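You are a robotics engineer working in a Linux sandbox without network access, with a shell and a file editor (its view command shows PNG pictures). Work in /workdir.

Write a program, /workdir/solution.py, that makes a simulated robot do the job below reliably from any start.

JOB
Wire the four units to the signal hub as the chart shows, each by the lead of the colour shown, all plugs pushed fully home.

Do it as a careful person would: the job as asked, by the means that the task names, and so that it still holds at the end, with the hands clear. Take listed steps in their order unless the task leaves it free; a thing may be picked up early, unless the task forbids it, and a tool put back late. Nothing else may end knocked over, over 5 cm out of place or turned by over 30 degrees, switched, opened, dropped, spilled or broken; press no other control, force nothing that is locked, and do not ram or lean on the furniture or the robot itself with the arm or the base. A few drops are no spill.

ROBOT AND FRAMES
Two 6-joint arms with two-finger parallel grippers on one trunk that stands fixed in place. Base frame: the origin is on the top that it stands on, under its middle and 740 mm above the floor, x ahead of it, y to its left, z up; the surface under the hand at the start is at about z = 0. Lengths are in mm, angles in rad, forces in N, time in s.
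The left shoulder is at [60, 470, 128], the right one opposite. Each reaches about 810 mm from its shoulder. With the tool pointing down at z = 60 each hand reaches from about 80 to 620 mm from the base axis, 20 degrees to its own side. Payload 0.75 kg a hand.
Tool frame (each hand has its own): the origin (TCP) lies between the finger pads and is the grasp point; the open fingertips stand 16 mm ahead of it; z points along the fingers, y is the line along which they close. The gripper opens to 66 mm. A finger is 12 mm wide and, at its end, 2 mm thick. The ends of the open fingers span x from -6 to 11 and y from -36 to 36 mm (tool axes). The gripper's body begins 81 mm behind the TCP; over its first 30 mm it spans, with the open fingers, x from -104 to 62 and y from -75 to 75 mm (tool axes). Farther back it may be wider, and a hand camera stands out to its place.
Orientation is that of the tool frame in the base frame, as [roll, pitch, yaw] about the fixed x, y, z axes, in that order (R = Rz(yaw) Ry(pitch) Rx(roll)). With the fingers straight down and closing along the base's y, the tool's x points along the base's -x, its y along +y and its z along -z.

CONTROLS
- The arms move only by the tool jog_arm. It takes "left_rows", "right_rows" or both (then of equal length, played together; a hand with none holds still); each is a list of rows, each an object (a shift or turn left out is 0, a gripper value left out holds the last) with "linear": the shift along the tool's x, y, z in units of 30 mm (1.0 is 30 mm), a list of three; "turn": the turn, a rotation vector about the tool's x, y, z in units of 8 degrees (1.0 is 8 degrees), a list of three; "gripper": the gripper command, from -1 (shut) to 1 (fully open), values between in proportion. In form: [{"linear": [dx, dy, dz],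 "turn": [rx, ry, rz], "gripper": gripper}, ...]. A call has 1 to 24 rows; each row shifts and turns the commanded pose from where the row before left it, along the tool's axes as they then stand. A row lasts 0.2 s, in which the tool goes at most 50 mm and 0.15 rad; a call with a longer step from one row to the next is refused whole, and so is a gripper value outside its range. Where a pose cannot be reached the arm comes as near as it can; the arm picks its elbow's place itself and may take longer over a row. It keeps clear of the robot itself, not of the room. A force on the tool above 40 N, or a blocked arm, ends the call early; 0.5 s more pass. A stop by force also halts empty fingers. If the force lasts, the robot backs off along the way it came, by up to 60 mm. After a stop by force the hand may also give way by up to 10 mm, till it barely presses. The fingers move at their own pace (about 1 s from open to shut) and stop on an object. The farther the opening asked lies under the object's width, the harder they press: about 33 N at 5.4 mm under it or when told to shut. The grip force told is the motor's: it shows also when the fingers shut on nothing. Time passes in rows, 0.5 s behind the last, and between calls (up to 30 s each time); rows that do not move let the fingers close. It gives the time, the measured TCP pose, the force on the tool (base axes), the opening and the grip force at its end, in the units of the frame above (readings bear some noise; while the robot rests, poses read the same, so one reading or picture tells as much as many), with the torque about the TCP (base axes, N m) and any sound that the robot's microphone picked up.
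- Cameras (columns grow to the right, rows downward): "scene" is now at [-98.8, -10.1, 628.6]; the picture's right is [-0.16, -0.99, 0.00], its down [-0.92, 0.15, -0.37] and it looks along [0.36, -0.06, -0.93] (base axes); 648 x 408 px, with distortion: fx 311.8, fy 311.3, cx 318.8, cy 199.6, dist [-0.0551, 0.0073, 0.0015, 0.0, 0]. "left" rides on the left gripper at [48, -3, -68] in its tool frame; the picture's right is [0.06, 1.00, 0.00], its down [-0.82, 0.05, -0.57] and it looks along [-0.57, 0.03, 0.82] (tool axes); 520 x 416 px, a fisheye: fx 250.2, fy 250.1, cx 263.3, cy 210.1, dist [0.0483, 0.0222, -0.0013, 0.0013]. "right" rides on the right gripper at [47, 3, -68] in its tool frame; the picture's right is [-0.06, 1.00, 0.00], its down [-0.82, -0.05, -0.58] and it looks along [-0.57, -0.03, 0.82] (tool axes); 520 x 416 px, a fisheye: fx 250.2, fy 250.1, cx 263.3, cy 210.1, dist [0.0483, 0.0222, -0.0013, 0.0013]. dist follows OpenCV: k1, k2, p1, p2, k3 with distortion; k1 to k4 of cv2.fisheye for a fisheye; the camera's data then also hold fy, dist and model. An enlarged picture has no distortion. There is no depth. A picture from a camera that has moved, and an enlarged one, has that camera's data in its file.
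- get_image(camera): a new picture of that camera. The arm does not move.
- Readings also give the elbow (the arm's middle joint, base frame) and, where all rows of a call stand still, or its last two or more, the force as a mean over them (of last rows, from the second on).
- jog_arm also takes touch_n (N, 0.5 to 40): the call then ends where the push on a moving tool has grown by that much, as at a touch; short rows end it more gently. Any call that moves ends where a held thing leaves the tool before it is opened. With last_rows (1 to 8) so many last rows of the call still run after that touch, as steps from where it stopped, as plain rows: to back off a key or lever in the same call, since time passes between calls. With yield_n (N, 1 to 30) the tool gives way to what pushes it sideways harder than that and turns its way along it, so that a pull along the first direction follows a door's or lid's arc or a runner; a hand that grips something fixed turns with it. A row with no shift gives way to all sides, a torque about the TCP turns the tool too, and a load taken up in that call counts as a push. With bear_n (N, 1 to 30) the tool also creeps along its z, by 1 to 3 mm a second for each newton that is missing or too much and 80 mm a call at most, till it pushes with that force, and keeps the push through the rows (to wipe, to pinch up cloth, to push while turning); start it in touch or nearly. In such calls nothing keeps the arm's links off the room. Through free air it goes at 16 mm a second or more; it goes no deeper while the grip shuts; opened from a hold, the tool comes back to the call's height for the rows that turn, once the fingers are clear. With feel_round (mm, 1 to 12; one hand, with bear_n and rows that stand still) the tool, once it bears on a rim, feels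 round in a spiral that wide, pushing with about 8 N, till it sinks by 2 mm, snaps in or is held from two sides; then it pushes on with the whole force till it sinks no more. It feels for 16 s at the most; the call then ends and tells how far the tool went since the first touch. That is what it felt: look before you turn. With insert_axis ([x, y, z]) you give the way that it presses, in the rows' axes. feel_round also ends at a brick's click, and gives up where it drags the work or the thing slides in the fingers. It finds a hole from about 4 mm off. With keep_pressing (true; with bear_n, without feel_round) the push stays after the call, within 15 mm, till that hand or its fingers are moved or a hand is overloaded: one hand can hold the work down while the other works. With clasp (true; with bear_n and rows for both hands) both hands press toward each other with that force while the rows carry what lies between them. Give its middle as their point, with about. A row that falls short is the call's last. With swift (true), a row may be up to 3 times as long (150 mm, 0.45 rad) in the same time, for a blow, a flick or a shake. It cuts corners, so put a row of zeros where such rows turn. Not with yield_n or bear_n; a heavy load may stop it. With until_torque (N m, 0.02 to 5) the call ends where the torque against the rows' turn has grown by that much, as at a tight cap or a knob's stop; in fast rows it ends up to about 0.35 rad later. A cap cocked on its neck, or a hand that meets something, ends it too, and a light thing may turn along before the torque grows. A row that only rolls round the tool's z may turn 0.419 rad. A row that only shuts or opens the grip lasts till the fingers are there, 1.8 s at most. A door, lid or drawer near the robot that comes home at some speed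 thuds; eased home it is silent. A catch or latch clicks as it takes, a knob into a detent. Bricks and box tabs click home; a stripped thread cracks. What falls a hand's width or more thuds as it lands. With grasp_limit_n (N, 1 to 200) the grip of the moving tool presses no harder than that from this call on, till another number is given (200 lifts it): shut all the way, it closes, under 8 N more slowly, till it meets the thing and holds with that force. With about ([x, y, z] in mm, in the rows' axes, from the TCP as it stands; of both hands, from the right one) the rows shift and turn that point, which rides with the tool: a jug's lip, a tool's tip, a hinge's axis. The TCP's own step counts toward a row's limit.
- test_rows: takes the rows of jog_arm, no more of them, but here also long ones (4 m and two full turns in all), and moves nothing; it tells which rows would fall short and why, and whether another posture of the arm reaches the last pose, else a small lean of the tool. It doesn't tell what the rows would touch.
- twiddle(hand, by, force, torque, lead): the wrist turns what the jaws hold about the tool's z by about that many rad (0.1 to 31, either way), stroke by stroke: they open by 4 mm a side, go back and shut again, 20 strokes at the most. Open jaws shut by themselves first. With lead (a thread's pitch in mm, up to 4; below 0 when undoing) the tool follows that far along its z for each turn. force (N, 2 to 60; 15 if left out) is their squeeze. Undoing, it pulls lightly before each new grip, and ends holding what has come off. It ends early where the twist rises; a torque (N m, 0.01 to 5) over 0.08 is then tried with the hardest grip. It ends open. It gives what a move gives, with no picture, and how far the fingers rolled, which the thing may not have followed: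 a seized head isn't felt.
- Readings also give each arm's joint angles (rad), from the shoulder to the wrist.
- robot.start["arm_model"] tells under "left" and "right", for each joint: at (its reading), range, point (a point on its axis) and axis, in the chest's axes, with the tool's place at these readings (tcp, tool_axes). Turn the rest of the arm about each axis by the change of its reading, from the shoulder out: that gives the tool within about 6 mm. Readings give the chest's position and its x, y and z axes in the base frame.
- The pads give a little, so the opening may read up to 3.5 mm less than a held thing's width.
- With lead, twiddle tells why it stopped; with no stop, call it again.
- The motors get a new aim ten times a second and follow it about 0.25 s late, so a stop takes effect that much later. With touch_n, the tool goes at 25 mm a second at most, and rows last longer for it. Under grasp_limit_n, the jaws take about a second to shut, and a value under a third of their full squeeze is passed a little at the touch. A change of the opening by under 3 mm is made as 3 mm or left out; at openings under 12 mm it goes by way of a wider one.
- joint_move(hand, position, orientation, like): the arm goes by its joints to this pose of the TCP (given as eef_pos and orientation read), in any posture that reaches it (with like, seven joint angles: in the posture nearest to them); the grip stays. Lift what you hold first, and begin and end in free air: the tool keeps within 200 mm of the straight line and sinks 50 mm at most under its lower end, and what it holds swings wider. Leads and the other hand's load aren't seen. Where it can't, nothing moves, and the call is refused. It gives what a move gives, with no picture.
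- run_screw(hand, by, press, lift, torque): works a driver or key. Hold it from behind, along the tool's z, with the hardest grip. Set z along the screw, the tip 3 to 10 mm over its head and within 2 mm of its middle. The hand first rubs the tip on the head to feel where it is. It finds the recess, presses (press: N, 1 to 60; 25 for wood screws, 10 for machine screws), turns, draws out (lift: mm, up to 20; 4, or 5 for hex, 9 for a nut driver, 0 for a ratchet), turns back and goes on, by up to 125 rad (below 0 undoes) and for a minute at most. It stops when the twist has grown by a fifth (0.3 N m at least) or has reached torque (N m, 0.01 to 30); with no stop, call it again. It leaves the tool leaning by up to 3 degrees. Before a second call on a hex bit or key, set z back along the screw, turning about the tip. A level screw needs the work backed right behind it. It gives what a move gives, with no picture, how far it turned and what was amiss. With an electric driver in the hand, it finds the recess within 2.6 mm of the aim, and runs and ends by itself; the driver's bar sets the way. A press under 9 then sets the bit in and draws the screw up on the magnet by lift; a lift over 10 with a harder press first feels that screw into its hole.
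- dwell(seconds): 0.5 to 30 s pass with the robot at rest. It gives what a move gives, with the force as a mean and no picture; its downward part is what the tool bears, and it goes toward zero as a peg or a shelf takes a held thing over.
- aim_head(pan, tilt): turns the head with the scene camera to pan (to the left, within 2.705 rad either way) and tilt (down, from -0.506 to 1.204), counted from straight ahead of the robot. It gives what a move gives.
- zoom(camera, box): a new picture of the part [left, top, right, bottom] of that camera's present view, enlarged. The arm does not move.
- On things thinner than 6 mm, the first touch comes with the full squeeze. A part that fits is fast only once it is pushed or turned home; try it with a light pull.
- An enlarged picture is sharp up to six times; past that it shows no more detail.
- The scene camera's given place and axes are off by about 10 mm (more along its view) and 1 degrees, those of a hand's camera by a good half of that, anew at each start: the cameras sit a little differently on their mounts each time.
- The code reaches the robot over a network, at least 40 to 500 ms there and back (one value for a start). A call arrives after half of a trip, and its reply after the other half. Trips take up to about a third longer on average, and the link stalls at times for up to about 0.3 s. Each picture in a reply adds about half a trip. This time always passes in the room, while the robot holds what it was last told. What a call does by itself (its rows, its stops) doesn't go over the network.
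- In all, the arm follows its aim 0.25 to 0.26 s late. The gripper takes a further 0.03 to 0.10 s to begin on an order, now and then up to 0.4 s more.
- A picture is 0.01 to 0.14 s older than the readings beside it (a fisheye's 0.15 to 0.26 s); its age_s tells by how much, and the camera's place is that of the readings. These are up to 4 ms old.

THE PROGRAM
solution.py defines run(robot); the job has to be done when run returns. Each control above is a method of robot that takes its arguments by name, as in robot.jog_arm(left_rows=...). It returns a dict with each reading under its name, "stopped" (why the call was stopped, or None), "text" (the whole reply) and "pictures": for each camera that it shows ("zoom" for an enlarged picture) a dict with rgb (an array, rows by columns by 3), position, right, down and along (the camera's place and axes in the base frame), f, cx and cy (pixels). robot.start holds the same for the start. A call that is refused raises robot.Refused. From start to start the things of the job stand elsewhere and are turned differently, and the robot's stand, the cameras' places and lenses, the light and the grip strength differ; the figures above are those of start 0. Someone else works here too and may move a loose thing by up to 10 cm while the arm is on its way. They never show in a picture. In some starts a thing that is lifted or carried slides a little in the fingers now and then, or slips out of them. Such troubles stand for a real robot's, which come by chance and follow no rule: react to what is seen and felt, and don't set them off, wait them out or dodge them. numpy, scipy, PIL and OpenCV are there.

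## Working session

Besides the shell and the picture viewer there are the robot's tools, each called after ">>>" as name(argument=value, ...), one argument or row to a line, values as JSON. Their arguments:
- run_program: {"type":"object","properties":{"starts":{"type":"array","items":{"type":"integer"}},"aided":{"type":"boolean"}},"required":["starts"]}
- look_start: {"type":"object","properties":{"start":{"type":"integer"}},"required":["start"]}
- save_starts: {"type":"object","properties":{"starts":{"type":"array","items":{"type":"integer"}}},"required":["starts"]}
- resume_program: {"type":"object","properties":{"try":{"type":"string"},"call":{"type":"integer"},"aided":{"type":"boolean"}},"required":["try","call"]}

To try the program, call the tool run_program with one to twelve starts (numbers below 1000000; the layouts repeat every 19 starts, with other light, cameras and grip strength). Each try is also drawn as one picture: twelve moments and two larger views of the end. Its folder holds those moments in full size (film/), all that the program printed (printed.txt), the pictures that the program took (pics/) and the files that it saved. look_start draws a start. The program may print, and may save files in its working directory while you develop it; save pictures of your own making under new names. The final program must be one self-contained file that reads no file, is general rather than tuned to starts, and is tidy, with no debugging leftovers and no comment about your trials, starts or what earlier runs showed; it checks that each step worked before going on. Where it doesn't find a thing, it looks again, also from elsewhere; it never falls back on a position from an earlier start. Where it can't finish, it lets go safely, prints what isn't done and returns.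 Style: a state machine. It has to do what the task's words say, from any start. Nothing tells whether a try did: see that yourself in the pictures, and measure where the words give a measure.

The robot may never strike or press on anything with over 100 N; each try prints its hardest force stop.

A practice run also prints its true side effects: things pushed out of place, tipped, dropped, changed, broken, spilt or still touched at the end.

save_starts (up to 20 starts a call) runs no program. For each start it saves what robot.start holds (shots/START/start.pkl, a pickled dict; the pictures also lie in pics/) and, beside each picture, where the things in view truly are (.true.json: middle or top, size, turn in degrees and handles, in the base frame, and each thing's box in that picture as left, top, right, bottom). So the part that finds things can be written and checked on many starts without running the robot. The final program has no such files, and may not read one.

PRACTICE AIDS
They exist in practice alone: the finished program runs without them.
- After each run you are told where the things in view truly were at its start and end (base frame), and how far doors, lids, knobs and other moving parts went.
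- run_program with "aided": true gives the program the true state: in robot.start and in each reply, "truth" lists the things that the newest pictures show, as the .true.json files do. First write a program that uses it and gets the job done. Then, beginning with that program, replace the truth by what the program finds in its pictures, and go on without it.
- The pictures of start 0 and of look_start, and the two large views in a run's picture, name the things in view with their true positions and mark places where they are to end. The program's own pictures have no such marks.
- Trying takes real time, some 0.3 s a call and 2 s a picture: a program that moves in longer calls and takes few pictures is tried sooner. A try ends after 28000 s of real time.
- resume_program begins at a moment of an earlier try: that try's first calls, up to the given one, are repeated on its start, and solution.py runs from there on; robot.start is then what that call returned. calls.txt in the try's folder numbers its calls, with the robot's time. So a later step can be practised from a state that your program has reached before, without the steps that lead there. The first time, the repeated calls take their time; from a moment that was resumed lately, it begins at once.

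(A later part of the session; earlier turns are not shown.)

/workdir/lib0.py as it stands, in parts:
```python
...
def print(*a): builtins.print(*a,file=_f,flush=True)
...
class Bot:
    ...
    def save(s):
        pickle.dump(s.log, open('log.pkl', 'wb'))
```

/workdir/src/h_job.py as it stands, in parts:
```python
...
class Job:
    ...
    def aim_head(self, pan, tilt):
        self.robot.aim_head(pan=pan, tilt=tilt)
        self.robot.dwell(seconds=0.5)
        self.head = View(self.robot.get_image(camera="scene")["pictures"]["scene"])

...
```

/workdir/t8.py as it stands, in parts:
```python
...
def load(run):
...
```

```bash
cd /workdir; wc -l src/*; cat src/e_arm.py
```

```text
   36 src/a_head.py
  141 src/b_geom.py
  193 src/c_rig.py
  332 src/d_plug.py
  283 src/e_arm.py
  130 src/f_cal.py
  266 src/g_plan.py
  138 src/h_job.py
  343 src/i_steps.py
 1862 total


# ---------------------------------------------------------------- the arms

HOLD = np.array([0.0, 0.0, 12.0])  # where the middle of a held handle lies in the tool's frame


class Setback(Exception):
    """A step did not work out; the job goes on from a fresh look at the table."""


class Snag(Setback):
    """Something, most likely another cable, has caught on the hand or on what it holds."""


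class Arm:
    """One arm with its gripper and camera.

    Poses are true ones: the offsets of the joints' readings and of the camera's mount are allowed for.
    The joints trail their aim, so `aim` and `q` (what is read) are kept apart.
    """

    JOINTS = [0, 1, 3, 4, 5, 6]
    STIFFNESS = np.array([68.0, 250.0, 250.0, 58.0, 115.0, 60.0]) * 1e3
    FULL_WIDTH = 66.0
    MOST_TUG = 35.0  # the joints' friction alone can read as nearly this much
    MOST_BEARING = 15.0  # with more force from below, the fingers have landed on something

    def __init__(self, robot, hand):
        self.robot, self.hand, self.side = robot, hand, SIDE[hand]
        start = robot.start
        model = start["arm_model"][hand]
        chest = Pose(start["chest position"])
        self.home = np.array(model["at"])[self.JOINTS]
        self.limits = np.array(model["range"])[self.JOINTS]
        self.pivots = chest.point(np.array(model["point"])[self.JOINTS])
        self.axes = np.array([unit(model["axis"][joint]) for joint in self.JOINTS])
        self.tool = Pose(chest.point(model["tcp"]), Rotation.from_matrix(model["tool_axes"]).as_matrix().T)
        self.offsets = np.zeros(6)
        self.mount = Pose()
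        self.snapped = False
        self.take(start)
        self.aim = self.q + self.sag(self.q)
        lens = View(start["pictures"][hand])
        self.lens = lens.placed(self.read.inverse().times(lens))

    def take(self, reply):
        self.read = Pose(reply[f"{self.hand}_eef_pos"],
                         Rotation.from_euler("xyz", reply[f"{self.hand}_orientation"]).as_matrix())
        self.q = self.solve(self.read, np.array(reply[f"{self.hand}_joint angles"])[self.JOINTS])
        self.width = reply[f"{self.hand}_width"]
        self.force = np.array(reply[f"{self.hand}_wrist_force"])
        self.snapped = self.snapped or "snap" in reply["text"]
        self.reply = reply

    @property
    def pose(self):
        return self.forward(self.q + self.offsets)

    def camera_at(self, q):
        return self.forward(q + self.offsets).times(self.lens).times(self.mount)

    def chain(self, q):
        """The tool's pose, and the pivots and axes of the joints."""
        link, pivots, axes = Pose(), [], []
        for pivot, axis, angle in zip(self.pivots, self.axes, q - self.home):
            pivots.append(link.point(pivot))
            axes.append(link.R @ axis)
            spin = turn(axis, angle)
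            link = link.times(Pose(pivot - spin @ pivot, spin))
        return link.times(self.tool), np.array(pivots), np.array(axes)

    def forward(self, q):
        return self.chain(q)[0]

    def solve(self, pose, q):
        q = np.array(q, float)
        for _ in range(60):
            tool, pivots, axes = self.chain(q)
            error = np.r_[pose.p - tool.p, rotvec(pose.R @ tool.R.T)]
            step = np.linalg.lstsq(np.vstack([np.cross(axes, tool.p - pivots).T, axes.T]), error, rcond=None)[0]
            q += step * min(1.0, 0.4 / (np.abs(step).max() + 1e-12))
            if np.abs(step).max() < 1e-5:
                break
        return q

    def joints_for(self, pose, spare=0.0):
        """The readings at which the tool is at a pose, or None if that leaves less than `spare` of the reach."""
        wrist = pose.point(self.tool.local(self.pivots[4]))
        reach = np.linalg.norm(np.diff(self.pivots[[1, 2, 4]], axis=0), axis=1).sum()
        if np.linalg.norm(wrist - self.pivots[1]) > reach - 8.0 - spare:
            return None
        seed = self.home.copy()
        swing = wrap(yaw_of(wrist - self.pivots[1]) - yaw_of(self.pivots[4] - self.pivots[1]))
        seed[0] += swing * self.axes[0, 2]
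        seed[5] += wrap(yaw_of(pose.R[:, 1]) - yaw_of(self.tool.R[:, 1]) - swing) * self.axes[5, 2]
        q = wrap(self.solve(pose, seed) - self.offsets)
        margin = 0.03 + min(0.025 * spare, 0.15)
        inside = np.all((q > self.limits[:, 0] + margin) & (q < self.limits[:, 1] - margin))
        return q if inside and np.linalg.norm(self.forward(q + self.offsets).p - pose.p) < 0.5 else None

    def within_reach(self, pose):
        """The pose or, if the arm cannot take it with ease, the nearest one to it that is shifted or turned."""
        inwards = unit((self.pivots[1] - pose.p) * [1, 1, 0])
        changes = sorted(itertools.product(range(-100, 160, 5), (0.0, 0.15, -0.15, 0.4, -0.4)),
                         key=lambda change: abs(change[0]) + 100 * abs(change[1]))
        others = (Pose(pose.p + way * inwards, turn(UP, angle) @ pose.R) for way, angle in changes)
        return next((other for other in others if self.joints_for(other, 4.0) is not None), pose)

    def target(self, pose):
        q = self.joints_for(pose)
        if q is None:
            raise Setback(f"the {self.hand} arm cannot reach {pose.p.round()}")
        return q

    def rows(self, start, end, step):
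        """Rows that take the tool on a straight line from one set of readings to another."""
        first, last = self.forward(start), self.forward(end)
        axes = [self.forward(q).R for q in np.linspace(start, end, 9)]
        swing = 8 * max(np.linalg.norm(rotvec(a.T @ b)) for a, b in zip(axes, axes[1:]))
        count = max(int(np.ceil(max(np.linalg.norm(last.p - first.p) / step, swing / 0.12))), 1)
        axes = [self.forward(q).R for q in np.linspace(start, end, count + 1)]
        return [{"linear": ((last.p - first.p) @ a / count / 30.0).tolist(),
                 "turn": (rotvec(a.T @ b) / np.radians(8.0)).tolist()} for a, b in zip(axes, axes[1:])]

    def jog(self, rows, **options):
        """Play rows; False if the robot stopped them or cut them short."""
        for first in range(0, len(rows), 24):
            self.take(self.robot.jog_arm(**{f"{self.hand}_rows": rows[first:first + 24]}, **options))
            log_reply(self)  # dev
            if self.reply["stopped"] or "out of reach" in self.reply["text"]:
                self.aim = self.q + self.sag(self.q)
                return False
        return True

    def send(self, aim, step=30.0):
        rows = self.rows(self.aim, aim, step)
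        self.aim = aim
        return self.jog(rows)

    def move(self, *poses, step=30.0, **options):
        """Go through poses in free air."""
        aims = [self.aim] + [q + self.sag(q) for q in map(self.target, poses)]
        rows = [row for start, end in zip(aims, aims[1:]) for row in self.rows(start, end, step)]
        self.aim = aims[-1]
        if not self.jog(rows, **options) or np.abs(self.aim - self.q).max() > 0.09:
            self.anchor()
            raise Snag(f"the {self.hand} arm was held up on its way")

    def creep(self, *poses):
        """The same among cables: slowly, and no farther than the first tug."""
        self.move(*poses, step=20.0, touch_n=self.MOST_TUG)

    def anchor(self):
        """Rest where the arm is. Rows only shift the aim and a stop resets it, so it is given as a whole pose."""
        q = self.q + self.sag(self.q)
        aim = self.forward(q)
        try:
            self.take(self.robot.joint_move(hand=self.hand, position=aim.p.tolist(), like=np.insert(q, 2, 0.0).tolist(),
                                            orientation=Rotation.from_matrix(aim.R).as_euler("xyz").tolist()))
            log("ANCHOR", np.abs(q - self.sag(q) - self.q).max() * 1e3, self.pose.p, self.reply["stopped"]) if self.pose.p[2] < 240 else None  # dev
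            self.aim = q
        except self.robot.Refused:
            log("ANCHOR refused", self.pose.p)  # dev
            self.send(q)

    def stretch(self, q):
        return np.linalg.norm((self.forward(q).p - self.pivots[1])[:2])

    def sag(self, q):
        """How far the aim must lead to bear the arm's weight."""
        stretch = self.stretch(q)
        return -1e-3 * np.array([1.0, 0.048 * stretch - 6.2, 0.012 * stretch + 4.5, 2.0, 0.5, 1.0])

    def lag(self, q):
        """How far the aim must lead before the joints start to turn up, and to turn down."""
        friction = 1e-3 * np.array([2.5, 0.025 * self.stretch(q), 5.0, 2.5, 3.0, 2.0])
        return self.sag(q) + friction, self.sag(q) - friction

    def step_to(self, pose, most=0.05):
        """One correction towards a pose, with the joints' lag allowed for."""
        target = self.target(pose)
        error, lead = target - self.q, self.aim - self.q
        up, down = self.lag(target)
        lead = np.where(error > 0.002, np.maximum(lead, up), np.where(error < -0.002, np.minimum(lead, down), lead))
        return self.send(target + np.clip(lead, -most, most), 15.0)

    def settle(self, pose, within, point=(0.0, 0.0, 0.0), tries=8):
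        """Correct until a point of the tool is that near its place; tells whether it is."""
        for count in range(tries + 1):
            miss = self.pose.point(point) - pose.point(point)
            close = np.all(np.abs(miss) < within) and np.linalg.norm(rotvec(self.pose.R @ pose.R.T)) < 0.025
            if close or count == tries or self.force[2] > self.MOST_BEARING or not self.step_to(pose):
                log("settle", count, miss)  # dev
                return close

    def give(self, force, point):
        """How far the aim must lead for the tool to push with a force at a point."""
        _, pivots, axes = self.chain(self.q + self.offsets)
        return np.cross(axes, point - pivots) @ force / self.STIFFNESS

    def grip(self, width):
        self.jog([{"gripper": min(2.0 * width / self.FULL_WIDTH - 1.0, 1.0)}, {}, {}])

    def picture(self, box=None):
        """A picture of the hand's camera at rest, enlarged on a box if one is given."""
        self.take(self.robot.dwell(seconds=0.5))
        reply = self.robot.get_image(camera=self.hand) if box is None else self.robot.zoom(camera=self.hand, box=box)
        return View(next(iter(reply["pictures"].values()))).placed(self.camera_at(self.q))

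    def look(self, points):
        """An enlarged picture of some points."""
        return self.picture(self.lens.placed(self.camera_at(self.q)).box(points))


class Stroke:
    """A straight move into or out of a socket in small steps. `at` gives the tool's pose for a depth along the way."""

    MOST_FORCE = 26.0
    MOST_LEAD = 0.127  # with a joint farther behind its aim, the arm counts as blocked

    def __init__(self, arm, at, way):
        self.arm, self.at, self.way = arm, at, way
        here = arm.target(at(self.depth))
        self.lead = np.where(arm.target(at(self.depth + 1.0)) > here, *arm.lag(here))

    @property
    def depth(self):
        return (self.arm.pose.point(HOLD) - self.at(0.0).point(HOLD)) @ self.way

    def step(self, length, force=0.0, steering=0.0, wiggle=np.zeros(3)):
        """Go on by a length, steering back to the line; tells how far the tool got."""
        arm, before = self.arm, self.depth
        aim = arm.target(self.at(before + length)) + self.lead + arm.give(wiggle, arm.pose.point(HOLD) + 30 * self.way)
        push = arm.give(force * self.way, arm.pose.point(HOLD))
        while push.any() and np.abs(aim + push - arm.q).max() > self.MOST_LEAD:
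            push *= 0.99 * (np.abs(push).max() > 0.01)
        arm.send(aim + push, 6.0)
        log("step %.1f F%.1f" % (length, force), "%.1f" % self.depth, ((arm.pose.point(HOLD) - self.at(self.depth).point(HOLD)) @ frame(self.way, [0, 1, 0]))[1:], arm.force)  # dev
        up, down = arm.lag(arm.q)
        self.lead = np.clip(self.lead + steering * (arm.target(self.at(self.depth)) - arm.q), down - 0.008, up + 0.008)
        return self.depth - before

    def advance(self, depth, length):
        """Go through free air to a depth."""
        for _ in range(12):
            if self.depth < depth - 0.7:
                self.step(np.clip(depth - self.depth, 1.5, length), steering=0.6)

    def enter(self):
        """Feel the pin into the mouth with a light push; tells whether it went in."""
        self.advance(-1.0, 2.0)
        force = 0.0
        while self.depth < 7.0 and force < 12.0:
            if self.step(1.8, force, steering=0.4) < 0.6:
                force += np.clip(force, 0.5, 2.0)
        return self.depth > 6.0

    def drive(self, depth, done=lambda: False):
        """Go on with growing force, wiggling where it sticks, until that is done or a depth is reached."""
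        arm, force = self.arm, 2.0
        outwards = unit((arm.pose.p - arm.pivots[1]) * [1, 1, 0]) * np.sign(self.way[0])
        wiggles = 3 * [-4 * UP, 4 * outwards, 4 * UP, 2 * outwards]
        wiggle = np.zeros(3)
        for _ in range(40):
            if self.step(2.0, force, wiggle=wiggle) < 1.5:
                wiggle = wiggles.pop(0) if force >= 17.0 else wiggle
                force = min(force + np.clip(34.0 - np.linalg.norm(arm.force), 0.0, 3.0), self.MOST_FORCE)
            if done() or self.depth >= depth or not wiggles or arm.reply["stopped"]:
                break

    def push_home(self):
        """Push till the plug snaps in, then on to its stop; tells whether it snapped."""
        self.arm.snapped = False
        self.drive(PIN_LENGTH + 7.0, lambda: self.arm.snapped)
        if self.arm.snapped and not self.arm.reply["stopped"]:
            self.step(2.0, 14.0)
        self.arm.anchor()
        return self.arm.snapped

    def back_off(self):
        for _ in range(3):
            self.arm.step_to(self.at(self.depth - 4.0))
```

```bash
cd /workdir; cat src/i_steps.py
```

```text
    def check_sockets(self, strip):
        """The plugs that are in sockets, by socket; those that have come loose are struck off."""
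        depths = {socket: strip.depth_in(self.rig.sockets[socket], self.rig.inward, self.wanted[socket])
                  for socket in self.entered if socket in self.home or self.pressed[socket] <= MOST_PRESSES}
        log("ROUND", self.rounds, "home", sorted(self.home), depths)  # dev
        self.entered = {socket for socket, depth in depths.items() if depth is not None}
        for socket in self.home & self.entered:
            self.home_depth.setdefault(socket, max(depths[socket], PIN_LENGTH - 4.0))
        self.home = {socket for socket in self.home & self.entered if depths[socket] > self.home_depth[socket] - 3.0}
        sockets, inward = self.rig.sockets, self.rig.inward
        return {socket: Plug(self.wanted[socket], sockets[socket] + (depths[socket] - TIP_AHEAD) * inward, inward)
                for socket in self.entered}

    def plan_on(self, table, seated, open_sockets, spare=0):
        """A planner for the free plugs on a map, with some spare finds of each colour."""
        known = [plug.centre for plug in seated.values()]
        plugs = [plug for colour, sockets in open_sockets.items() if sockets
                 for plug in table.plugs(colour, known)[:len(sockets) + spare]]
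        plugs = [next((other for other in self.turned[::-1] if other.overlaps(plug)), plug) for plug in plugs]
        return Planner(self.arms, self.rig, table, plugs, seated, self.misses)

    def choose(self):
        """Look at the table and decide what to do next."""
        self.rounds += 1
        self.task = None
        checkpoint(self)  # dev
        table, strip = self.map_table()
        keep("map", table.rgb)  # dev
        seated = self.check_sockets(strip)
        if len(self.home) == len(self.wanted) or self.rounds > MOST_ROUNDS:
            return None
        open_sockets = {colour: [socket for socket in sorted(self.wanted, reverse=True)
                                 if self.wanted[socket] == colour and socket not in self.entered] for colour in HUES}
        self.planner = self.plan_on(table, seated, open_sockets)
        for socket in self.entered - self.home:
            self.task = Task(self.planner.taker(socket), seated[socket], socket=socket)
            self.pressed[socket] += 1
            return self.press if self.pressed[socket] <= MOST_PRESSES else self.unplug
        colours = self.planner.lead_order(open_sockets)
        if all(plug.colour != colours[0] for plug in self.planner.plugs):
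            second_look = self.plan_on(self.search_table(), seated, open_sockets)
            self.planner.plugs += [plug for plug in second_look.plugs if plug.colour == colours[0]]
        self.task = self.next_task(colours, open_sockets, strip)
        if self.task is None:
            self.planner = self.plan_on(self.search_table(), seated, open_sockets, spare=2)
            self.task = self.next_task(colours, open_sockets, strip)
        if self.task is None:
            print("No plug that is left can be taken.")
            return None
        log("TASK", self.task.arm.hand, self.task.plug, self.task.grasp, self.task.socket, self.task.spot)  # dev
        return self.pick

    def next_task(self, colours, open_sockets, strip):
        """Clear the socket. Take a plug by its handle; if that is buried or was missed twice, by its cable first."""
        for colour in colours:
            socket = open_sockets[colour][0]
            task = self.planner.off_socket(strip, socket) if self.swept[socket] < MOST_SWEEPS else None
            self.swept[socket] += task is not None
            log("SWEEP", socket, task is not None)  # dev
            if task is None and self.fumbles[colour] < MOST_FUMBLES:
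                task = self.planner.by_handle(colour, socket, 4.0)
            task = task or self.planner.by_cable(colour, socket) or self.planner.by_handle(colour, socket, np.inf)
            if task is not None:
                return task
        return None

    def see_lying(self, guess):
        """Where a plug that is not held really is, and the picture that shows it."""
        view = self.task.arm.look(guess.surface(-40.0, TIP_AHEAD, 18.0))
        keep("lying", view, guess)  # dev
        plug = fit_plug(view, guess)
        if plug is None:
            raise Setback(f"the {guess.colour} plug does not show where it was seen")
        if not boot_behind(view, plug):
            self.turned.append(Plug(plug.colour, guess.centre, direction(yaw_of(-plug.axis))))
            raise Setback(f"the {guess.colour} plug points the other way")
        log("lying", plug.centre, np.degrees(yaw_of(plug.axis)), np.degrees(plug.axis[2]), "moved", plug.centre - guess.centre)  # dev
        return plug, view

    def check_grip(self):
        width = self.task.arm.width
        if not (EMPTY_GRIP < width < 6.5 if self.task.by_cable else 11.5 < width < 14.7):
            raise Setback(f"the fingers are {width} mm apart and do not hold what they should")

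    def see_held(self, also=np.zeros((0, 3))):
        """Measure anew how the plug lies in the fingers; gives the picture."""
        arm, task = self.task.arm, self.task
        view = arm.look(np.vstack([task.held.carried(arm.pose).surface(-28.0, TIP_AHEAD + 4, 13.0), also]))
        keep("held", view, task.held.carried(arm.pose))  # dev
        self.check_grip()
        plug = fit_plug(view, task.held.carried(arm.pose), held=True)
        task.measured = plug is not None
        if task.measured:
            held = plug.carried(arm.pose.inverse())
            log("held", held.centre, held.tip, np.degrees(np.arcsin(held.axis[2])))  # dev
            if np.linalg.norm(np.cross(held.centre - HOLD, held.axis)) > 11.0 or abs(held.axis[1]) > 0.2:
                raise Setback("another plug has come along between the fingers")
            if not boot_behind(view, plug):
                raise Setback("the plug is held the wrong way round")
            task.held = held
        return view

    def see_free(self, also=np.zeros((0, 3))):
        """The same, and make sure that no cable has come along."""
        view = self.see_held(also)
        plug = self.task.held.carried(self.task.arm.pose)
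        if handle_covered(view, plug) or (self.task.measured and pin_covered(view, plug)):
            raise Snag("a cable rides on the plug")
        return view

    def hover(self, pose):
        """Come down from above to a pose in free air."""
        arm = self.task.arm
        arm.move(arm.within_reach(pose.shifted(100 * UP)), arm.within_reach(pose))

    def pick(self):
        """Take hold of a plug or its cable, draw it out from under other cables, and lift it."""
        task = self.task
        arm, grasp, plug = task.arm, task.grasp, task.plug
        arm.grip(grasp.opening)
        self.hover(grasp.pose(plug).shifted(45 * UP - 12 * plug.axis))
        covered = task.by_cable or self.planner.cable_ahead(plug)
        if not task.by_cable:
            plug, _ = self.see_lying(plug)
            arm.settle(grasp.pose(plug).shifted(20 * UP), 2.0, tries=4)
            plug, view = self.see_lying(plug)
            if handle_covered(view, plug) and self.fumbles[plug.colour] < MOST_FUMBLES:
                raise Snag("a cable lies on the plug")
            covered = covered or pin_covered(view, plug)
        pose = grasp.pose(plug)
        arm.settle(pose.shifted(10 * UP), 1.5, tries=5)
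        arm.settle(pose, [2.0, 2.0, 1.0], tries=4)
        arm.grip(0.0)
        log("grip", arm.width, covered)  # dev
        self.check_grip()
        task.held = grasp.held(plug.colour)
        self.turned.clear()
        if task.by_cable:
            self.fumbles[plug.colour] = 0
        if covered:
            back = self.planner.room_behind(task, pose, 60.0)
            pose = arm.within_reach(pose.shifted(8 * UP - back * task.plug.axis))
            arm.creep(pose)
        arm.creep(arm.within_reach(pose.shifted(60 * UP)))
        task.lifted = arm.pose
        if not task.by_cable:
            self.see_free()
        return self.lay_down if task.socket is None else self.insert

    def carry(self, pose):
        """Take what is held out to the open strip between the pole and the rig, then to a pose."""
        arm = self.task.arm
        place = self.rig.local(arm.pose.p)[0]
        shift = np.clip(place, 140.0 - self.rig.p[0], -110.0) - place
        detour = [arm.within_reach(arm.pose.shifted(shift * self.rig.inward))] if abs(shift) > 10 else []
        arm.creep(*detour, arm.within_reach(pose))
        self.check_grip()

    def lay_down(self):
        """Put the plug on its spot."""
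        task = self.task

        def over_spot(height):
            lying = above_table(pose_putting(task.held, task.spot.tip, task.spot.axis), 2 * HANDLE_RADIUS)
            return task.arm.within_reach(lying.shifted(height * UP))

        self.carry(over_spot(60.0))
        if not task.by_cable:
            self.see_held()
        task.arm.settle(over_spot(15.0), 3.0, tries=3)
        task.arm.settle(over_spot(0.5), [4.0, 4.0, 1.5], tries=3)
        return self.withdraw

    def insert(self):
        """Bring the pin into its socket by sight, then push the plug home."""
        arm, task, inward = self.task.arm, self.task, self.rig.inward
        socket = self.rig.sockets[task.socket]

        def at(depth, height=0.0):
            return pose_putting(task.held, socket + depth * inward + height * UP, inward)

        self.carry(at(-65.0, 40.0))
        self.see_free()
        if not task.measured:
            raise Setback("the held plug cannot be made out")
        if arm.joints_for(at(PIN_LENGTH + 8.0)) is None or self.planner.clearance(at(PIN_LENGTH - 4.0), 15.0) < 2.0:
            raise Setback("the plug lies badly in the fingers")
        arm.creep(at(-34.0, 25.0))
        for _ in range(4):
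            arm.settle(at(-24.0, 5.0), 3.0, tries=2)
            stroke = Stroke(arm, at, inward)
            for gap in (16.0, 8.0):
                stroke.advance(-gap, 3.0)
                view = self.see_free(ring(socket, inward, 9.0))
                keep("socket", view, socket, inward, task.held.carried(arm.pose))  # dev
                found = fit_socket(view, socket, inward, task.held.carried(arm.pose))
                log("socket moved", found is not None and (found - socket) @ self.rig.R)  # dev
                socket = socket if found is None else found - AIM_BELOW * UP
            if stroke.enter():
                self.see_held()
                plug = task.held.carried(arm.pose)
                mouth = plug.centre + plug.axis * ((socket - plug.centre) @ inward / (plug.axis @ inward))
                log("BIAS", arm.hand, task.plug.colour, task.socket, (mouth - socket) @ self.rig.R, np.degrees(plug.axis @ self.rig.R), stroke.depth)  # dev
                if np.linalg.norm(mouth - socket) < 3.0 and stroke.depth > 5.0:
                    socket = mouth
                    self.entered.add(task.socket)
                    self.pressed[task.socket] = 0
                    return self.seat(stroke)
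            stroke.back_off()
            if not task.measured:
                break
        raise Setback("the pin does not find the socket")

    def seat(self, stroke):
        if stroke.push_home():
            self.home.add(self.task.socket)
            self.misses.clear()
            self.fumbles.clear()
        return self.withdraw

    def take_seated(self, grasp):
        """Shut the fingers on a plug that is part way in; gives the tool's pose for each depth of the pin."""
        arm, inward = self.task.arm, self.rig.inward
        arm.grip(grasp.opening)
        self.hover(grasp.pose(self.task.plug).shifted(35 * UP - 10 * inward))
        plug, _ = self.see_lying(self.task.plug)
        arm.settle(grasp.pose(plug).shifted(15 * UP - 2 * inward), 1.5, tries=4)
        arm.settle(grasp.pose(plug), 1.2, tries=5)
        arm.grip(0.0)
        log("boot", arm.width)  # dev
        pose, start = arm.pose, (plug.tip - self.rig.sockets[self.task.socket]) @ inward
        return lambda depth: pose.shifted((depth - start) * inward)

    def press(self):
        """Push a plug that is part way in home, from behind its handle."""
        at = self.take_seated(Grasp(ahead=-25.5))
        return self.seat(Stroke(self.task.arm, at, self.rig.inward))

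    def unplug(self):
        """Pull out a plug that will not go home and lay it down, to start afresh."""
        task = self.task
        task.grasp = Grasp(ahead=-4.0)
        at = self.take_seated(task.grasp)
        self.check_grip()
        stroke = Stroke(task.arm, lambda out: at(-out), -self.rig.inward)
        stroke.drive(5.0)
        task.arm.anchor()
        if stroke.depth < 0.0:
            raise Setback("the plug does not come out")
        self.entered.discard(task.socket)
        task.held, task.jammed = task.grasp.held(task.plug.colour), True
        self.misses.append(task)
        return self.put_away

    def back_away(self):
        """Take the held plug away from the rig and off the table."""
        arm = self.task.arm
        back = min(-70.0 - self.rig.local(self.task.held.carried(arm.pose).tip)[0], 0.0) * self.rig.inward
        rise = max(70.0 - arm.pose.p[2], 0.0) * UP
        arm.creep(*(arm.within_reach(arm.pose.shifted(back + share * rise)) for share in (0.2, 1.0)))

    def put_away(self):
        """Find a spot for the held plug."""
        self.back_away()
        self.task.spot = self.planner.free_spot(self.task, self.task.arm)
        return self.set_down if self.task.spot is None else self.lay_down

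    def put_back(self):
        """Return to where the plug was lifted, so that a cable that has caught on it goes slack."""
        if np.linalg.norm(self.task.arm.pose.p - self.task.lifted.p) > 20.0:
            self.back_away()
            self.task.arm.creep(self.task.arm.within_reach(self.task.lifted))
        return self.set_down

    def set_down(self):
        """Lower what is held to the table where it is."""
        arm = self.task.arm
        if self.rig.local(arm.pose.p)[0] < -60.0:
            for height in (35.0, 18.0):
                arm.settle(arm.within_reach(arm.pose.shifted((height - arm.pose.point(HOLD)[2]) * UP)), 4.0, tries=3)
        return self.withdraw

    def clear(self, arm):
        """Let go, rise slowly till any cable has slid off the fingers, and leave the head's view."""
        arm.grip(max(26.0, arm.width))
        if arm.pose.p[2] < 180.0:
            place = self.rig.local(arm.pose.p)[0]
            with contextlib.suppress(Setback):
                arm.creep(arm.within_reach(arm.pose.shifted(50 * UP - 8 * (place > -90) * self.rig.inward)))
            shift = np.clip(place, 140.0 - self.rig.p[0], -90.0) - place
            arm.creep(arm.within_reach(arm.pose.shifted(shift * self.rig.inward + (220 - arm.pose.p[2]) * UP)))
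        self.park(arm)

    def withdraw(self):
        self.task.held = None
        self.clear(self.task.arm)
        return self.choose

    def recover(self, snagged):
        """After a setback: put down what is held, clear the hand, and look afresh."""
        task = self.task
        if task is None:
            for arm in self.arms:
                self.clear(arm)
            return self.survey if self.planner is None else self.choose
        task.setbacks += 1
        if task.setbacks == 1:
            self.misses.append(task)
            self.fumbles[task.plug.colour] = 1 if task.by_cable else self.fumbles[task.plug.colour] + 1 + snagged
        if task.held is None or task.arm.width < EMPTY_GRIP or task.socket in self.entered or task.setbacks > 2:
            return self.withdraw
        if task.setbacks == 1 and snagged and task.lifted is not None:
            return self.put_back
        return self.put_away if task.setbacks == 1 and task.spot is None and not snagged else self.set_down

    def finish(self):
        """Leave both hands empty and clear, and tell how the job stands."""
        if self.task is not None and self.task.held is not None and self.task.socket not in self.entered:
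            with contextlib.suppress(Setback, self.robot.Refused):
                self.set_down()
        for arm in self.arms:
            with contextlib.suppress(Setback, self.robot.Refused):
                self.clear(arm)
        missing = [f"the {colour} lead's {'hub' if socket < 4 else 'unit'} end"
                   for socket, colour in self.wanted.items() if socket not in self.home]
        print("All plugs are home." if self.home and not missing else f"Not done: {', '.join(missing) or 'any plug'}.")


def run(robot):
    job = Job(robot)
    state, setbacks = job.survey, 0
    state = resume(job) or state  # dev
    while state is not None and setbacks < MOST_SETBACKS:
        try:
            log("STATE", getattr(state, "__name__", "recover"))  # dev
            state = state()
        except (Setback, robot.Refused) as setback:
            print(f"Setback: {setback}.")  # final
            log("SETBACK", setback)  # dev
            state = functools.partial(job.recover, isinstance(setback, Snag))
            setbacks += 1
    job.finish()
```

```bash
cd /workdir; grep -n "ANCHOR" -B4 -A3 runs/047_start88/out.txt | sed -n 1,90p | cut -c1-220
```

```text
84-[180] step 2.0 F17.0 27.7 [-0.2  0.2] [-16.2   3.8  -3.3]
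85-[181]    REPLY None ['heard: snap']
86-[181] step 2.0 F17.0 31.6 [-0.3  0.3] [-20.3   5.9  -3.2]
87-[182] step 2.0 F14.0 31.7 [-0.6  0.2] [-24.1  11.3   2.6]
88:[183] ANCHOR 1.83 [338.7 173.1  44.2] None
89-[183] STATE withdraw
90-[188] STATE choose
91-[190] ROUND 2 home [5] {5: 29.0}
--
199-[269] step 2.0 F17.0 27.7 [-0.9  0.5] [-18.8  -5.3  -2.5]
200-[270]    REPLY None ['heard: snap']
201-[270] step 2.0 F17.0 32.1 [-0.8  0.2] [-20.5  -6.8  -2.4]
202-[271] step 2.0 F14.0 32.3 [-0.5  0.2] [-22.7 -10.    0.4]
203:[272] ANCHOR 4.48 [ 336.4 -101.1   44.5] None
204-[272] STATE withdraw
205-[277] STATE choose
206-[279] ROUND 4 home [3, 5] {3: 29.5, 5: 28.5}
--
277-[327] step 2.0 F14.0 26.7 [-0.5  0.6] [-15.8  -4.8  -4.1]
278-[328]    REPLY None ['heard: snap']
279-[328] step 2.0 F14.0 31.2 [-0.5  0.6] [-16.8  -5.6  -4.3]
280-[329] step 2.0 F14.0 32.0 [-0.6  0.5] [-23.7  -9.4   1.1]
281:[330] ANCHOR 4.53 [ 338.2 -237.1   44.2] None
282-[330] STATE withdraw
283-[335] STATE choose
284-[337] ROUND 5 home [3, 5, 6] {3: 29.5, 5: 28.5, 6: 30.0}
--
389-[454] step 2.0 F14.0 28.2 [-0.4 -0.2] [-15.8   6.9  -1.6]
390-[455]    REPLY None ['heard: snap']
391-[455] step 2.0 F14.0 32.1 [-0.5 -0.1] [-19.8  10.    1. ]
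392-[456] step 2.0 F14.0 32.1 [-0.8 -0. ] [-24.4  15.5   3. ]
393:[457] ANCHOR 2.05 [338.8  37.1  43.4] None
394-[457] STATE withdraw
395-[462] STATE choose
396-[464] ROUND 7 home [0, 3, 5, 6] {0: 28.5, 3: 29.5, 5: 29.0, 6: 30.0}
--
508-[546] step 2.0 F17.0 29.7 [-0.6  0.7] [-19.7  -2.2  -3.8]
509-[547]    REPLY None ['heard: snap']
510-[547] step 2.0 F17.0 32.3 [-0.5  0.5] [-25.1  -4.5  -4.8]
511-[548] step 2.0 F14.0 32.5 [-0.4  0. ] [-30.3  -5.9   3.8]
512:[549] ANCHOR 3.65 [ 335.9 -367.    44.4] None
513-[549] STATE withdraw
514-[554] STATE choose
515-[556] ROUND 9 home [0, 3, 5, 6, 7] {0: 29.0, 3: 29.0, 5: 29.0, 6: 30.0, 7: 30.0}
--
597-[626] step 2.0 F17.0 28.0 [-0.7 -0.1] [-19.6  -5.8  -2.8]
598-[627]    REPLY None ['heard: snap']
599-[627] step 2.0 F17.0 32.5 [-0.5 -0.1] [-23.1  -9.8  -1.8]
600-[628] step 2.0 F14.0 32.6 [-0.3 -0. ] [-21.9 -13.2   1. ]
601:[629] ANCHOR 2.36 [338.9 -55.1  45.2] None
602-[629] STATE withdraw
603-[634] STATE choose
604-[636] ROUND 11 home [0, 2, 3, 5, 6, 7] {0: 28.0, 2: 29.25, 3: 29.0, 5: 29.0, 6: 30.0, 7: 30.0}
--
726-[767] step 2.0 F17.0 27.1 [-0.1  1. ] [-17.3   4.   -5. ]
727-[768]    REPLY None ['heard: snap']
728-[768] step 2.0 F17.0 31.6 [-0.   0.9] [-21.2   4.   -2.9]
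729-[769] step 2.0 F14.0 31.7 [-0.4  0.6] [-27.1   6.8   2.6]
730:[770] ANCHOR 2.03 [341.  302.9  44.7] None
731-[770] STATE withdraw
732-[775] STATE choose
733-[777] ROUND 14 home [0, 2, 3, 4, 5, 6, 7] {0: 28.0, 2: 30.0, 3: 29.0, 4: 28.5, 5: 29.5, 6: 30.0, 7: 30.0}
--
814-[838] step 2.0 F17.0 28.1 [-0.5  0.3] [-18.9   7.9  -3.7]
815-[839]    REPLY None ['heard: snap']
816-[839] step 2.0 F17.0 31.8 [-0.7  0.4] [-20.8  10.6  -3.3]
817-[840] step 2.0 F14.0 31.9 [-0.8  0.4] [-21.5  15.3  -0.9]
818:[841] ANCHOR 3.77 [343.6  -9.2  43. ] None
819-[841] STATE withdraw
820-[846] STATE choose
821-[848] ROUND 15 home [0, 1, 2, 3, 4, 5, 6, 7] {0: 28.0, 1: 29.0, 2: 28.0, 3: 29.0, 4: 29.0, 5: 28.5, 6: 30.0, 7: 30.0}
```

```bash
cd /workdir; tail -4 runs/047_start88/calls.txt | cut -c1-200; tail -3 runs/047_start92/calls.txt | cut -c1-200; cat > solution.py <<'E'
def run(robot):
    import json
    robot.aim_head(pan=0.0, tilt=1.1)
    r = robot.get_image(camera="scene")
    t = r.get("truth")
    s = json.dumps(t)
    for x in (t if isinstance(t, list) else [t]):
        print(json.dumps(x)[:300])
E
ls shots | head -3; ls shots/1000 shots/1000/pics; python3 -c "
import json
d=json.load(open('shots/1000/pics/000_scene.true.json'))
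print(str(d)[:900])"
```

```text
851 1148.9 s joint_move
852 1150.2 s jog_arm
853 1151.1 s jog_arm
854 1151.9 s joint_move
1014 1489.3 s jog_arm
1015 1490.2 s jog_arm
1016 1491.1 s joint_move
0
1
10
shots/1000:
pics
start.pkl

shots/1000/pics:
000_left.json
000_left.png
000_left.true.json
000_right.json
000_right.png
000_right.true.json
000_scene.json
000_scene.png
000_scene.true.json
{'time_s': 0.0, 'things': [{'name': 'yellow jack lead', 'centre': [205.0, -271.0, 3.0], 'corners': [[220.0, -378.0, 2.0], [251.0, -370.0, 2.0], [194.0, -146.0, 7.0], [151.0, -157.0, 7.0]], 'top_z': 8.0, 'box': [390, 194, 500, 242]}, {'name': 'yellow jack plug', 'centre': [142.0, -123.0, 8.0], 'size': [15.0, 15.0, 74.0], 'yaw': 26.0, 'tilt': 90, 'foot_top_z': [0.0, 15.0], 'box': [361, 240, 398, 253]}, {'name': 'yellow jack plug', 'centre': [185.0, -112.0, 8.0], 'size': [15.0, 15.0, 74.0], 'yaw': 21.0, 'tilt': 90, 'foot_top_z': [0.0, 15.0], 'box': [354, 220, 390, 232]}, {'name': 'red jack lead', 'centre': [153.0, 233.0, 3.0], 'corners': [[153.0, 106.0, 7.0], [188.0, 338.0, 2.0], [158.0, 344.0, 2.0], [109.0, 114.0, 7.0]], 'top_z': 8.0, 'box': [137, 226, 258, 266]}, {'name': 'red jack plug', 'centre': [103.0, 80.0, 8.0], 'size': [15.0, 15.0, 74.0], 'yaw': 166.0, 'tilt': 90, 'foot_top_z': [0.
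```

```bash
cd /workdir; cat src/a_head.py; cat src/h_job.py; cat > solution.py <<'E'
import numpy as np
def run(robot):
    from PIL import Image
    r = robot.joint_move(hand="left", position=[335, 30, 130], orientation=[np.pi, 0, np.pi - np.pi / 2])
    print(r["text"][:300])
    robot.dwell(seconds=1)
    r = robot.get_image(camera="left")
    Image.fromarray(r["pictures"]["left"]["rgb"]).save("full.png")
    for i, box in enumerate([[180, 100, 340, 228], [180, 180, 340, 308], [180, 20, 340, 148]]):
        r = robot.zoom(camera="left", box=box)
        Image.fromarray(r["pictures"]["zoom"]["rgb"]).save(f"z{i}.png")
E
```

```text
"""Wire four units to the signal hub as the chart shows.

Lengths are in mm and angles in rad unless a name says otherwise; places are in the base frame.
"""
import contextlib
import copy
import functools
import itertools
from collections import Counter
from dataclasses import dataclass

import cv2
import numpy as np
from scipy.optimize import least_squares
from scipy.spatial.transform import Rotation

# A plug: pin, coloured handle, black boot. Its place is the middle of the handle.
HANDLE_RADIUS = 7.5
HANDLE_LENGTH = 32.0
PIN_RADIUS = 3.2
PIN_LENGTH = 30.0
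BOOT_RADIUS = 4.3
BOOT_LENGTH = 12.0
CABLE_RADIUS = 2.3
TIP_AHEAD = HANDLE_LENGTH / 2 + PIN_LENGTH
HUES = {"red": 4.0, "yellow": 48.0, "green": 124.0, "blue": 214.0}
VIVID = 0.25

# The boxes of the rig, each with its sockets in the face that looks at the robot.
SOCKET_HEIGHT = 34.0
SOCKET_RADIUS = 3.75
HUB_PITCH = 46.0

UP = np.array([0.0, 0.0, 1.0])
SIDE = {"left": 1.0, "right": -1.0}



# ---------------------------------------------------------------- the job

MOST_SURVEYS = 4
MOST_ROUNDS = 80
MOST_SETBACKS = 60
MOST_PRESSES = 1
MOST_SWEEPS = 4
MOST_FUMBLES = 2
EMPTY_GRIP = 0.7
AIM_BELOW = 1.0  # a held pin is seen that much lower than it is
HEAD_AIMS = [(0.0, 0.98), (0.0, 0.85), (0.15, 1.05), (-0.15, 0.92)]

# Where a hand looks at the sockets from: before the faces, to its own side, height, yaw to that side, tilt (degrees).
CALIBRATION_VIEWS = [(100, 110, 170, -12, 38), (110, 50, 160, 0, 42), (150, 110, 120, -22, 28),
                     (150, 210, 135, -45, 15), (160, 270, 110, 0, 30), (130, 350, 95, -35, 22), (70, 335, 80, 0, 22),
                     (70, 205, 80, 0, 22), (120, 170, 85, 25, 22), (110, 80, 80, -25, 22), (80, 30, 80, 0, 22)]


class Job:
    def __init__(self, robot):
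        self.robot = robot
        self.arms = [Arm(robot, hand) for hand in SIDE]
        self.head = None
        self.head_fix = Pose()
        self.head_sockets = None
        self.rig = None
        self.wanted = {}  # socket -> colour
        self.entered = set()  # sockets with a pin in them
        self.home = set()  # sockets whose plug has snapped home
        self.home_depth = {}  # socket -> how deep its plug showed when it had just snapped home
        self.pressed = Counter()  # socket -> tries at a plug that is part way in
        self.swept = Counter()  # socket -> tries at drawing a cable away from it
        self.planner = None
        self.task = None
        self.misses = []  # the tasks that failed since a plug last went home
        self.fumbles = Counter()  # colour -> misses at its handle since it was last drawn by its cable
        self.turned = []  # plugs that a hand's camera found to point the other way than the map suggests
        self.surveys = 0
        self.rounds = 0

    # ---- looking with the head

    def park(self, arm):
        arm.move(hand_pose([230.0, arm.side * 430.0, 280.0]), step=40.0)
        arm.anchor()

    def aim_head(self, pan, tilt):
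        self.robot.aim_head(pan=pan, tilt=tilt)
        self.robot.dwell(seconds=0.5)
        self.head = View(self.robot.get_image(camera="scene")["pictures"]["scene"])

    def head_view(self, points):
        """An enlarged picture of these points from the head."""
        place = self.head.times(self.head_fix)
        reply = self.robot.zoom(camera="scene", box=self.head.placed(place).box(points))
        return View(reply["pictures"]["zoom"]).placed(place)

    def read_rig(self):
        """The sockets as the head sees them, and the colour that the chart asks for in each; or None."""
        tiles = [[[x, y + dy, SOCKET_HEIGHT] for x in (250, 510) for dy in (-180, 180)] for y in (-300, 0, 300)]
        found = pick_sockets([place for tile in tiles for place in socket_candidates(self.head_view(tile))])
        if found is None:
            return None
        sockets, rig = np.vstack(found), Rig.through(*found)
        labels = []
        for index, place in enumerate(sockets):
            view = self.head_view([place + rig.R @ [0, y, z] for y in (-50, 50) for z in (-10, 35)])
            labels.append(socket_label(view, place, rig.inward, 14 if index < 4 else 40))
        for half, far in ((290, 190), (380, 290)):
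            chart = rig.point([[x, y, z] for y in (-half, half) for x, z in ((90, 10), (far, 230))])
            words = chart_words(self.head_view(chart).rgb)
            if words is not None:
                units = match_print([name for name, _ in words.values()], labels[4:])
                ports = match_print([letter for _, letter in words.values()], labels[:4])
                if units is not None and ports is not None:
                    return sockets, rig, dict(zip([*ports, *(4 + index for index in units)], 2 * list(words)))
        return None

    def map_table(self):
        """Maps at the height of lying plugs and of seated ones."""
        tiles = [[[x, y, 0.0] for x in (-50, self.rig.p[0] + 20) for y in ys] for ys in ((-420, 20), (-20, 420))]
        views = [self.head_view(tile) for tile in tiles]
        return TableMap(views, self.rig, HANDLE_RADIUS), TableMap(views, self.rig, SOCKET_HEIGHT)

    def search_table(self):
        """A map from the hands' cameras, for a plug that the head does not find."""
        rows = {170.0: [], self.rig.p[0] - 140.0: [], self.rig.p[0] - 30.0: []}
        for arm in self.arms:
            for y, x in itertools.product(arm.side * np.array([330.0, 110.0]), rows):
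                arm.move(arm.within_reach(hand_pose([x, y, 220.0])))
                rows[x].append(arm.look([[x + dx, y + dy, 0.0] for dx in (-150, 30) for dy in (-130, 0, 130)]))
            self.park(arm)
        return TableMap([view for x in sorted(rows) for view in rows[x]], self.rig, HANDLE_RADIUS)

    # ---- states

    def survey(self):
        """Find the sockets and read the chart."""
        self.surveys += 1
        if self.surveys > MOST_SURVEYS:
            return None
        for arm in self.arms:
            self.park(arm)
        for pan, tilt in HEAD_AIMS:
            self.aim_head(pan, tilt)
            reading = self.read_rig()
            if reading is not None:
                self.head_sockets, self.rig, self.wanted = reading
                log("rig", self.rig.figures, self.wanted)  # dev
                return self.calibrate
        raise Setback("the sockets or the chart cannot be made out")

    def calibrate(self):
        """Look at the sockets with each hand from several places, to learn where the hands really are."""
        calibration = Calibration(self.arms, self.rig)
        change = 8.0 * (self.surveys - 1)
        for arm in self.arms:
            for back, side, height, yaw, tilt in CALIBRATION_VIEWS:
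                rig = calibration.rig
                pose = hand_pose(rig.point([-back, arm.side * (side + change), height + change]),
                                 rig.yaw + arm.side * np.radians(yaw), np.radians(tilt))
                if arm.joints_for(pose) is not None:
                    arm.move(pose)
                    calibration.add(arm)
            self.park(arm)
            calibration.add_fingertips(arm)
        for arm in self.arms:
            calibration.match(arm, 0.03)
        for arm in self.arms:  # dev
            log("cal", arm.hand, arm.offsets * 1e3, arm.mount.p, rotvec(arm.mount.R) * 1e3, [(len(m), round(float(np.abs(m).max()) * 1e3, 1)) for m in calibration.misses(arm)])  # dev
        if min(calibration.agreeing(arm) for arm in self.arms) < 7:
            raise Setback("the hands' views of the sockets do not agree")
        self.rig = calibration.rig
        self.head_fix = head_correction(self.head, bearings(self.head, self.head_sockets), self.rig.sockets)
        log("rig", self.rig.figures, np.degrees(self.rig.yaw), "head", self.head_fix.p, rotvec(self.head_fix.R) * 1e3)  # dev
        return self.choose
```

>>> resume_program(
  try="047_start88",
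  call=854,
)

```text
start 88: the program ran to its end; ended at 1157 s after 6 calls; force stops 0; side effects: none; picture: runs/048_start88/film.png
truly, at the start (base frame, mm): yellow jack lead middle [205.0, -271.0, 3.0]; yellow jack plug middle [142.0, -123.0, 8.0], turned 26.0 degrees; yellow jack plug middle [185.0, -112.0, 8.0], turned 21.0 degrees; red jack lead middle [153.0, 233.0, 3.0]; red jack plug middle [103.0, 80.0, 8.0], turned 166.0 degrees; red jack plug middle [147.0, 72.0, 8.0], turned -6.0 degrees; blue jack lead middle [296.0, -347.0, 3.0]; blue jack plug middle [263.0, -194.0, 8.0], turned -170.0 degrees; blue jack plug middle [306.0, -185.0, 8.0], turned -179.0 degrees; green jack lead middle [312.0, 246.0, 3.0]; green jack plug middle [249.0, 103.0, 8.0], turned 151.0 degrees; green jack plug middle [290.0, 85.0, 8.0], turned -22.0 degrees; wiring chart middle [561.0, -58.0, 133.0], turned -90.0 degrees
truly, at the end (base frame, mm): yellow jack lead middle [214.0, 140.0, 17.0]; yellow jack plug middle [348.0, 305.0, 34.0], turned -89.0 degrees; yellow jack plug middle [348.0, -7.0, 34.0], turned 95.0 degrees; red jack lead middle [205.0, 29.0, 15.0]; red jack plug middle [348.0, -99.0, 34.0], turned -107.0 degrees; red jack plug middle [348.0, 175.0, 34.0], turned 91.0 degrees; blue jack lead middle [216.0, -100.0, 18.0]; blue jack plug middle [348.0, -235.0, 34.0], turned 85.0 degrees; blue jack plug middle [347.0, 39.0, 34.0], turned 88.0 degrees; green jack lead middle [252.0, -157.0, 26.0]; green jack plug middle [348.0, -365.0, 34.0], turned -90.0 degrees; green jack plug middle [348.0, -53.0, 34.0], turned -91.0 degrees; wiring chart middle [561.0, -58.0, 133.0], turned -90.0 degrees
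time: 1154.1
left_eef_pos: [332.1, 33.1, 122.6]
left_orientation: [-3.129, -0.019, 1.573]
left_wrist_force: [-7.5, 13.0, -2.3]
left_moment: [0.11, 0.19, 0.02]
left_width: 25.4
left_grasp_force: 0.1
left_joint angles: [1.014, 0.607, 0.0, 1.026, 0.0, 1.534, -0.555]
left_elbow: [176.0, 283.0, 341.1]
ri
```

```bash
cd /workdir; ls runs/048_start88; python3 -c "
from PIL import Image
ims=[Image.open('runs/048_start88/'+n) for n in ['full.png','z0.png','z1.png','z2.png']]
print([i.size for i in ims])
W=Image.new('RGB',(1240,900))
for k,i in enumerate(ims):
    i=i.copy(); i.thumbnail((620,450)); W.paste(i,((k%2)*620,(k//2)*450))
W.save('tmp/m.png')"
```

```text
calls.txt
film
film.png
full.png
pics
printed.txt
solution.py
z0.png
z1.png
z2.png
[(520, 416), (520, 520), (520, 520), (520, 520)]
```

View /workdir/tmp/m.png

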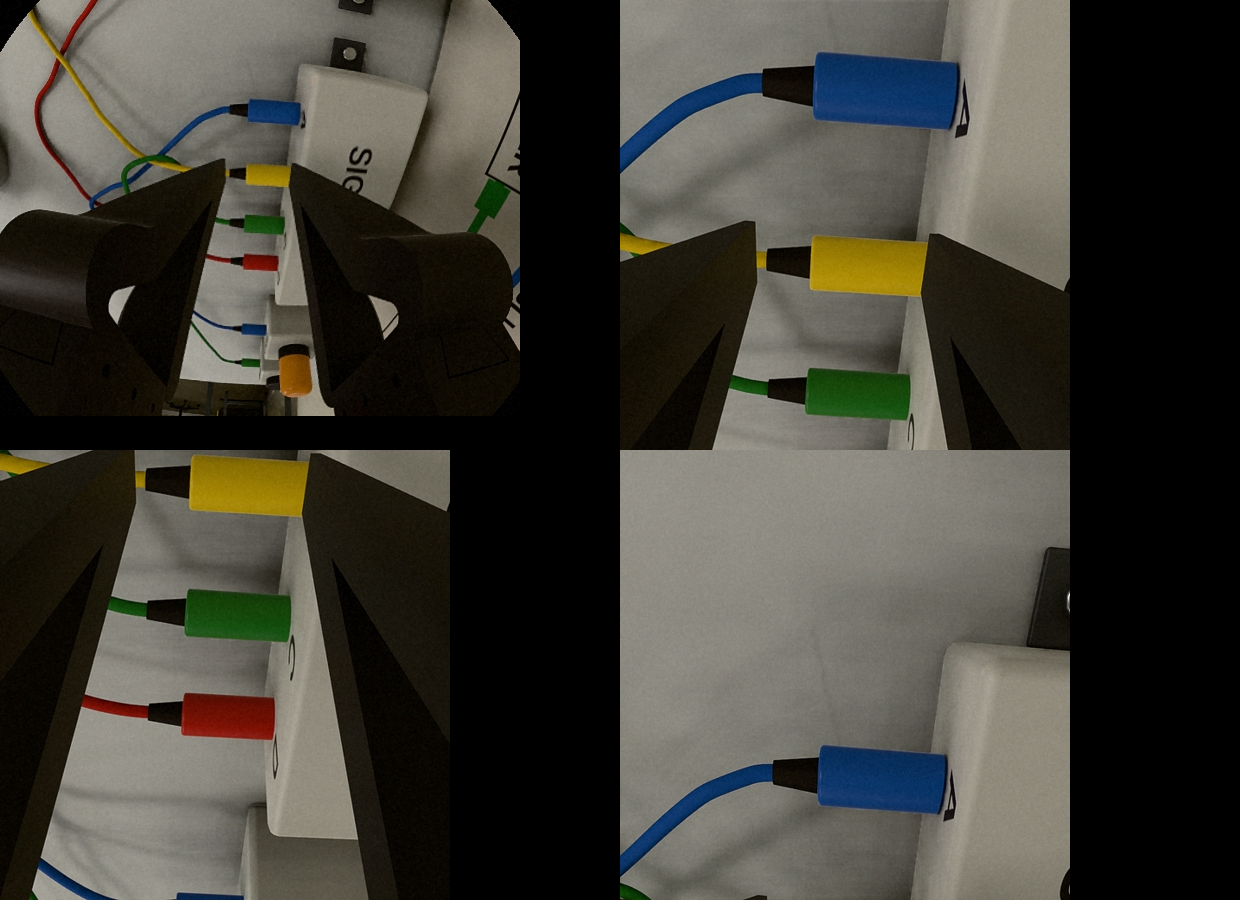

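```bash
cd /workdir; cat > solution.py <<'E'
import numpy as np
def run(robot):
    from PIL import Image
    for i, y in enumerate([25, -21, -67]):
        r = robot.joint_move(hand="left", position=[356, y, 125], orientation=[np.pi, 0, np.pi - np.pi / 2])
        robot.dwell(seconds=1)
        r = robot.zoom(camera="left", box=[215, 65, 305, 155])
        Image.fromarray(r["pictures"]["zoom"]["rgb"]).save(f"z{i}.png")
    r = robot.get_image(camera="left")
    Image.fromarray(r["pictures"]["left"]["rgb"]).save("full.png")
E
```

```text
(no output)
```

>>> resume_program(
  try="047_start88",
  call=854,
)

```text
start 88: the program crashed; ended at 1160 s after 7 calls; force stops 0; side effects: none; picture: runs/049_start88/film.png
truly, at the start (base frame, mm): yellow jack lead middle [205.0, -271.0, 3.0]; yellow jack plug middle [142.0, -123.0, 8.0], turned 26.0 degrees; yellow jack plug middle [185.0, -112.0, 8.0], turned 21.0 degrees; red jack lead middle [153.0, 233.0, 3.0]; red jack plug middle [103.0, 80.0, 8.0], turned 166.0 degrees; red jack plug middle [147.0, 72.0, 8.0], turned -6.0 degrees; blue jack lead middle [296.0, -347.0, 3.0]; blue jack plug middle [263.0, -194.0, 8.0], turned -170.0 degrees; blue jack plug middle [306.0, -185.0, 8.0], turned -179.0 degrees; green jack lead middle [312.0, 246.0, 3.0]; green jack plug middle [249.0, 103.0, 8.0], turned 151.0 degrees; green jack plug middle [290.0, 85.0, 8.0], turned -22.0 degrees; wiring chart middle [561.0, -58.0, 133.0], turned -90.0 degrees
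truly, at the end (base frame, mm): yellow jack lead middle [214.0, 140.0, 17.0]; yellow jack plug middle [348.0, 305.0, 34.0], turned -89.0 degrees; yellow jack plug middle [348.0, -7.0, 34.0], turned 95.0 degrees; red jack lead middle [205.0, 29.0, 15.0]; red jack plug middle [348.0, -99.0, 34.0], turned -107.0 degrees; red jack plug middle [348.0, 175.0, 34.0], turned 91.0 degrees; blue jack lead middle [216.0, -100.0, 18.0]; blue jack plug middle [348.0, -235.0, 34.0], turned 85.0 degrees; blue jack plug middle [347.0, 39.0, 34.0], turned 88.0 degrees; green jack lead middle [252.0, -157.0, 26.0]; green jack plug middle [348.0, -365.0, 34.0], turned -90.0 degrees; green jack plug middle [348.0, -53.0, 34.0], turned -91.0 degrees; wiring chart middle [561.0, -58.0, 133.0], turned -90.0 degrees
Traceback (most recent call last):
  File "solution.py", line 5, in run
    r = robot.joint_move(hand="left", position=[356, y, 125], orientation=[np.pi, 0, np.pi - np.pi / 2])
Refused: it found no way there; nothing moved
```

```bash
cd /workdir; python3 -c "
from PIL import Image
ims=[Image.open('runs/049_start88/'+n) for n in ['full.png','z0.png','z1.png','z2.png']]
W=Image.new('RGB',(1000,900))
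for k,i in enumerate(ims):
    i=i.copy(); i.thumbnail((500,450)); W.paste(i,((k%2)*500,(k//2)*450))
W.save('tmp/m.png')"
```

```text
Traceback (most recent call last):
  File "<string>", line 3, in <module>
    ims=[Image.open('runs/049_start88/'+n) for n in ['full.png','z0.png','z1.png','z2.png']]
         ~~~~~~~~~~^^^^^^^^^^^^^^^^^^^^^^^
FileNotFoundError: [Errno 2] No such file or directory: 'runs/049_start88/full.png'
```

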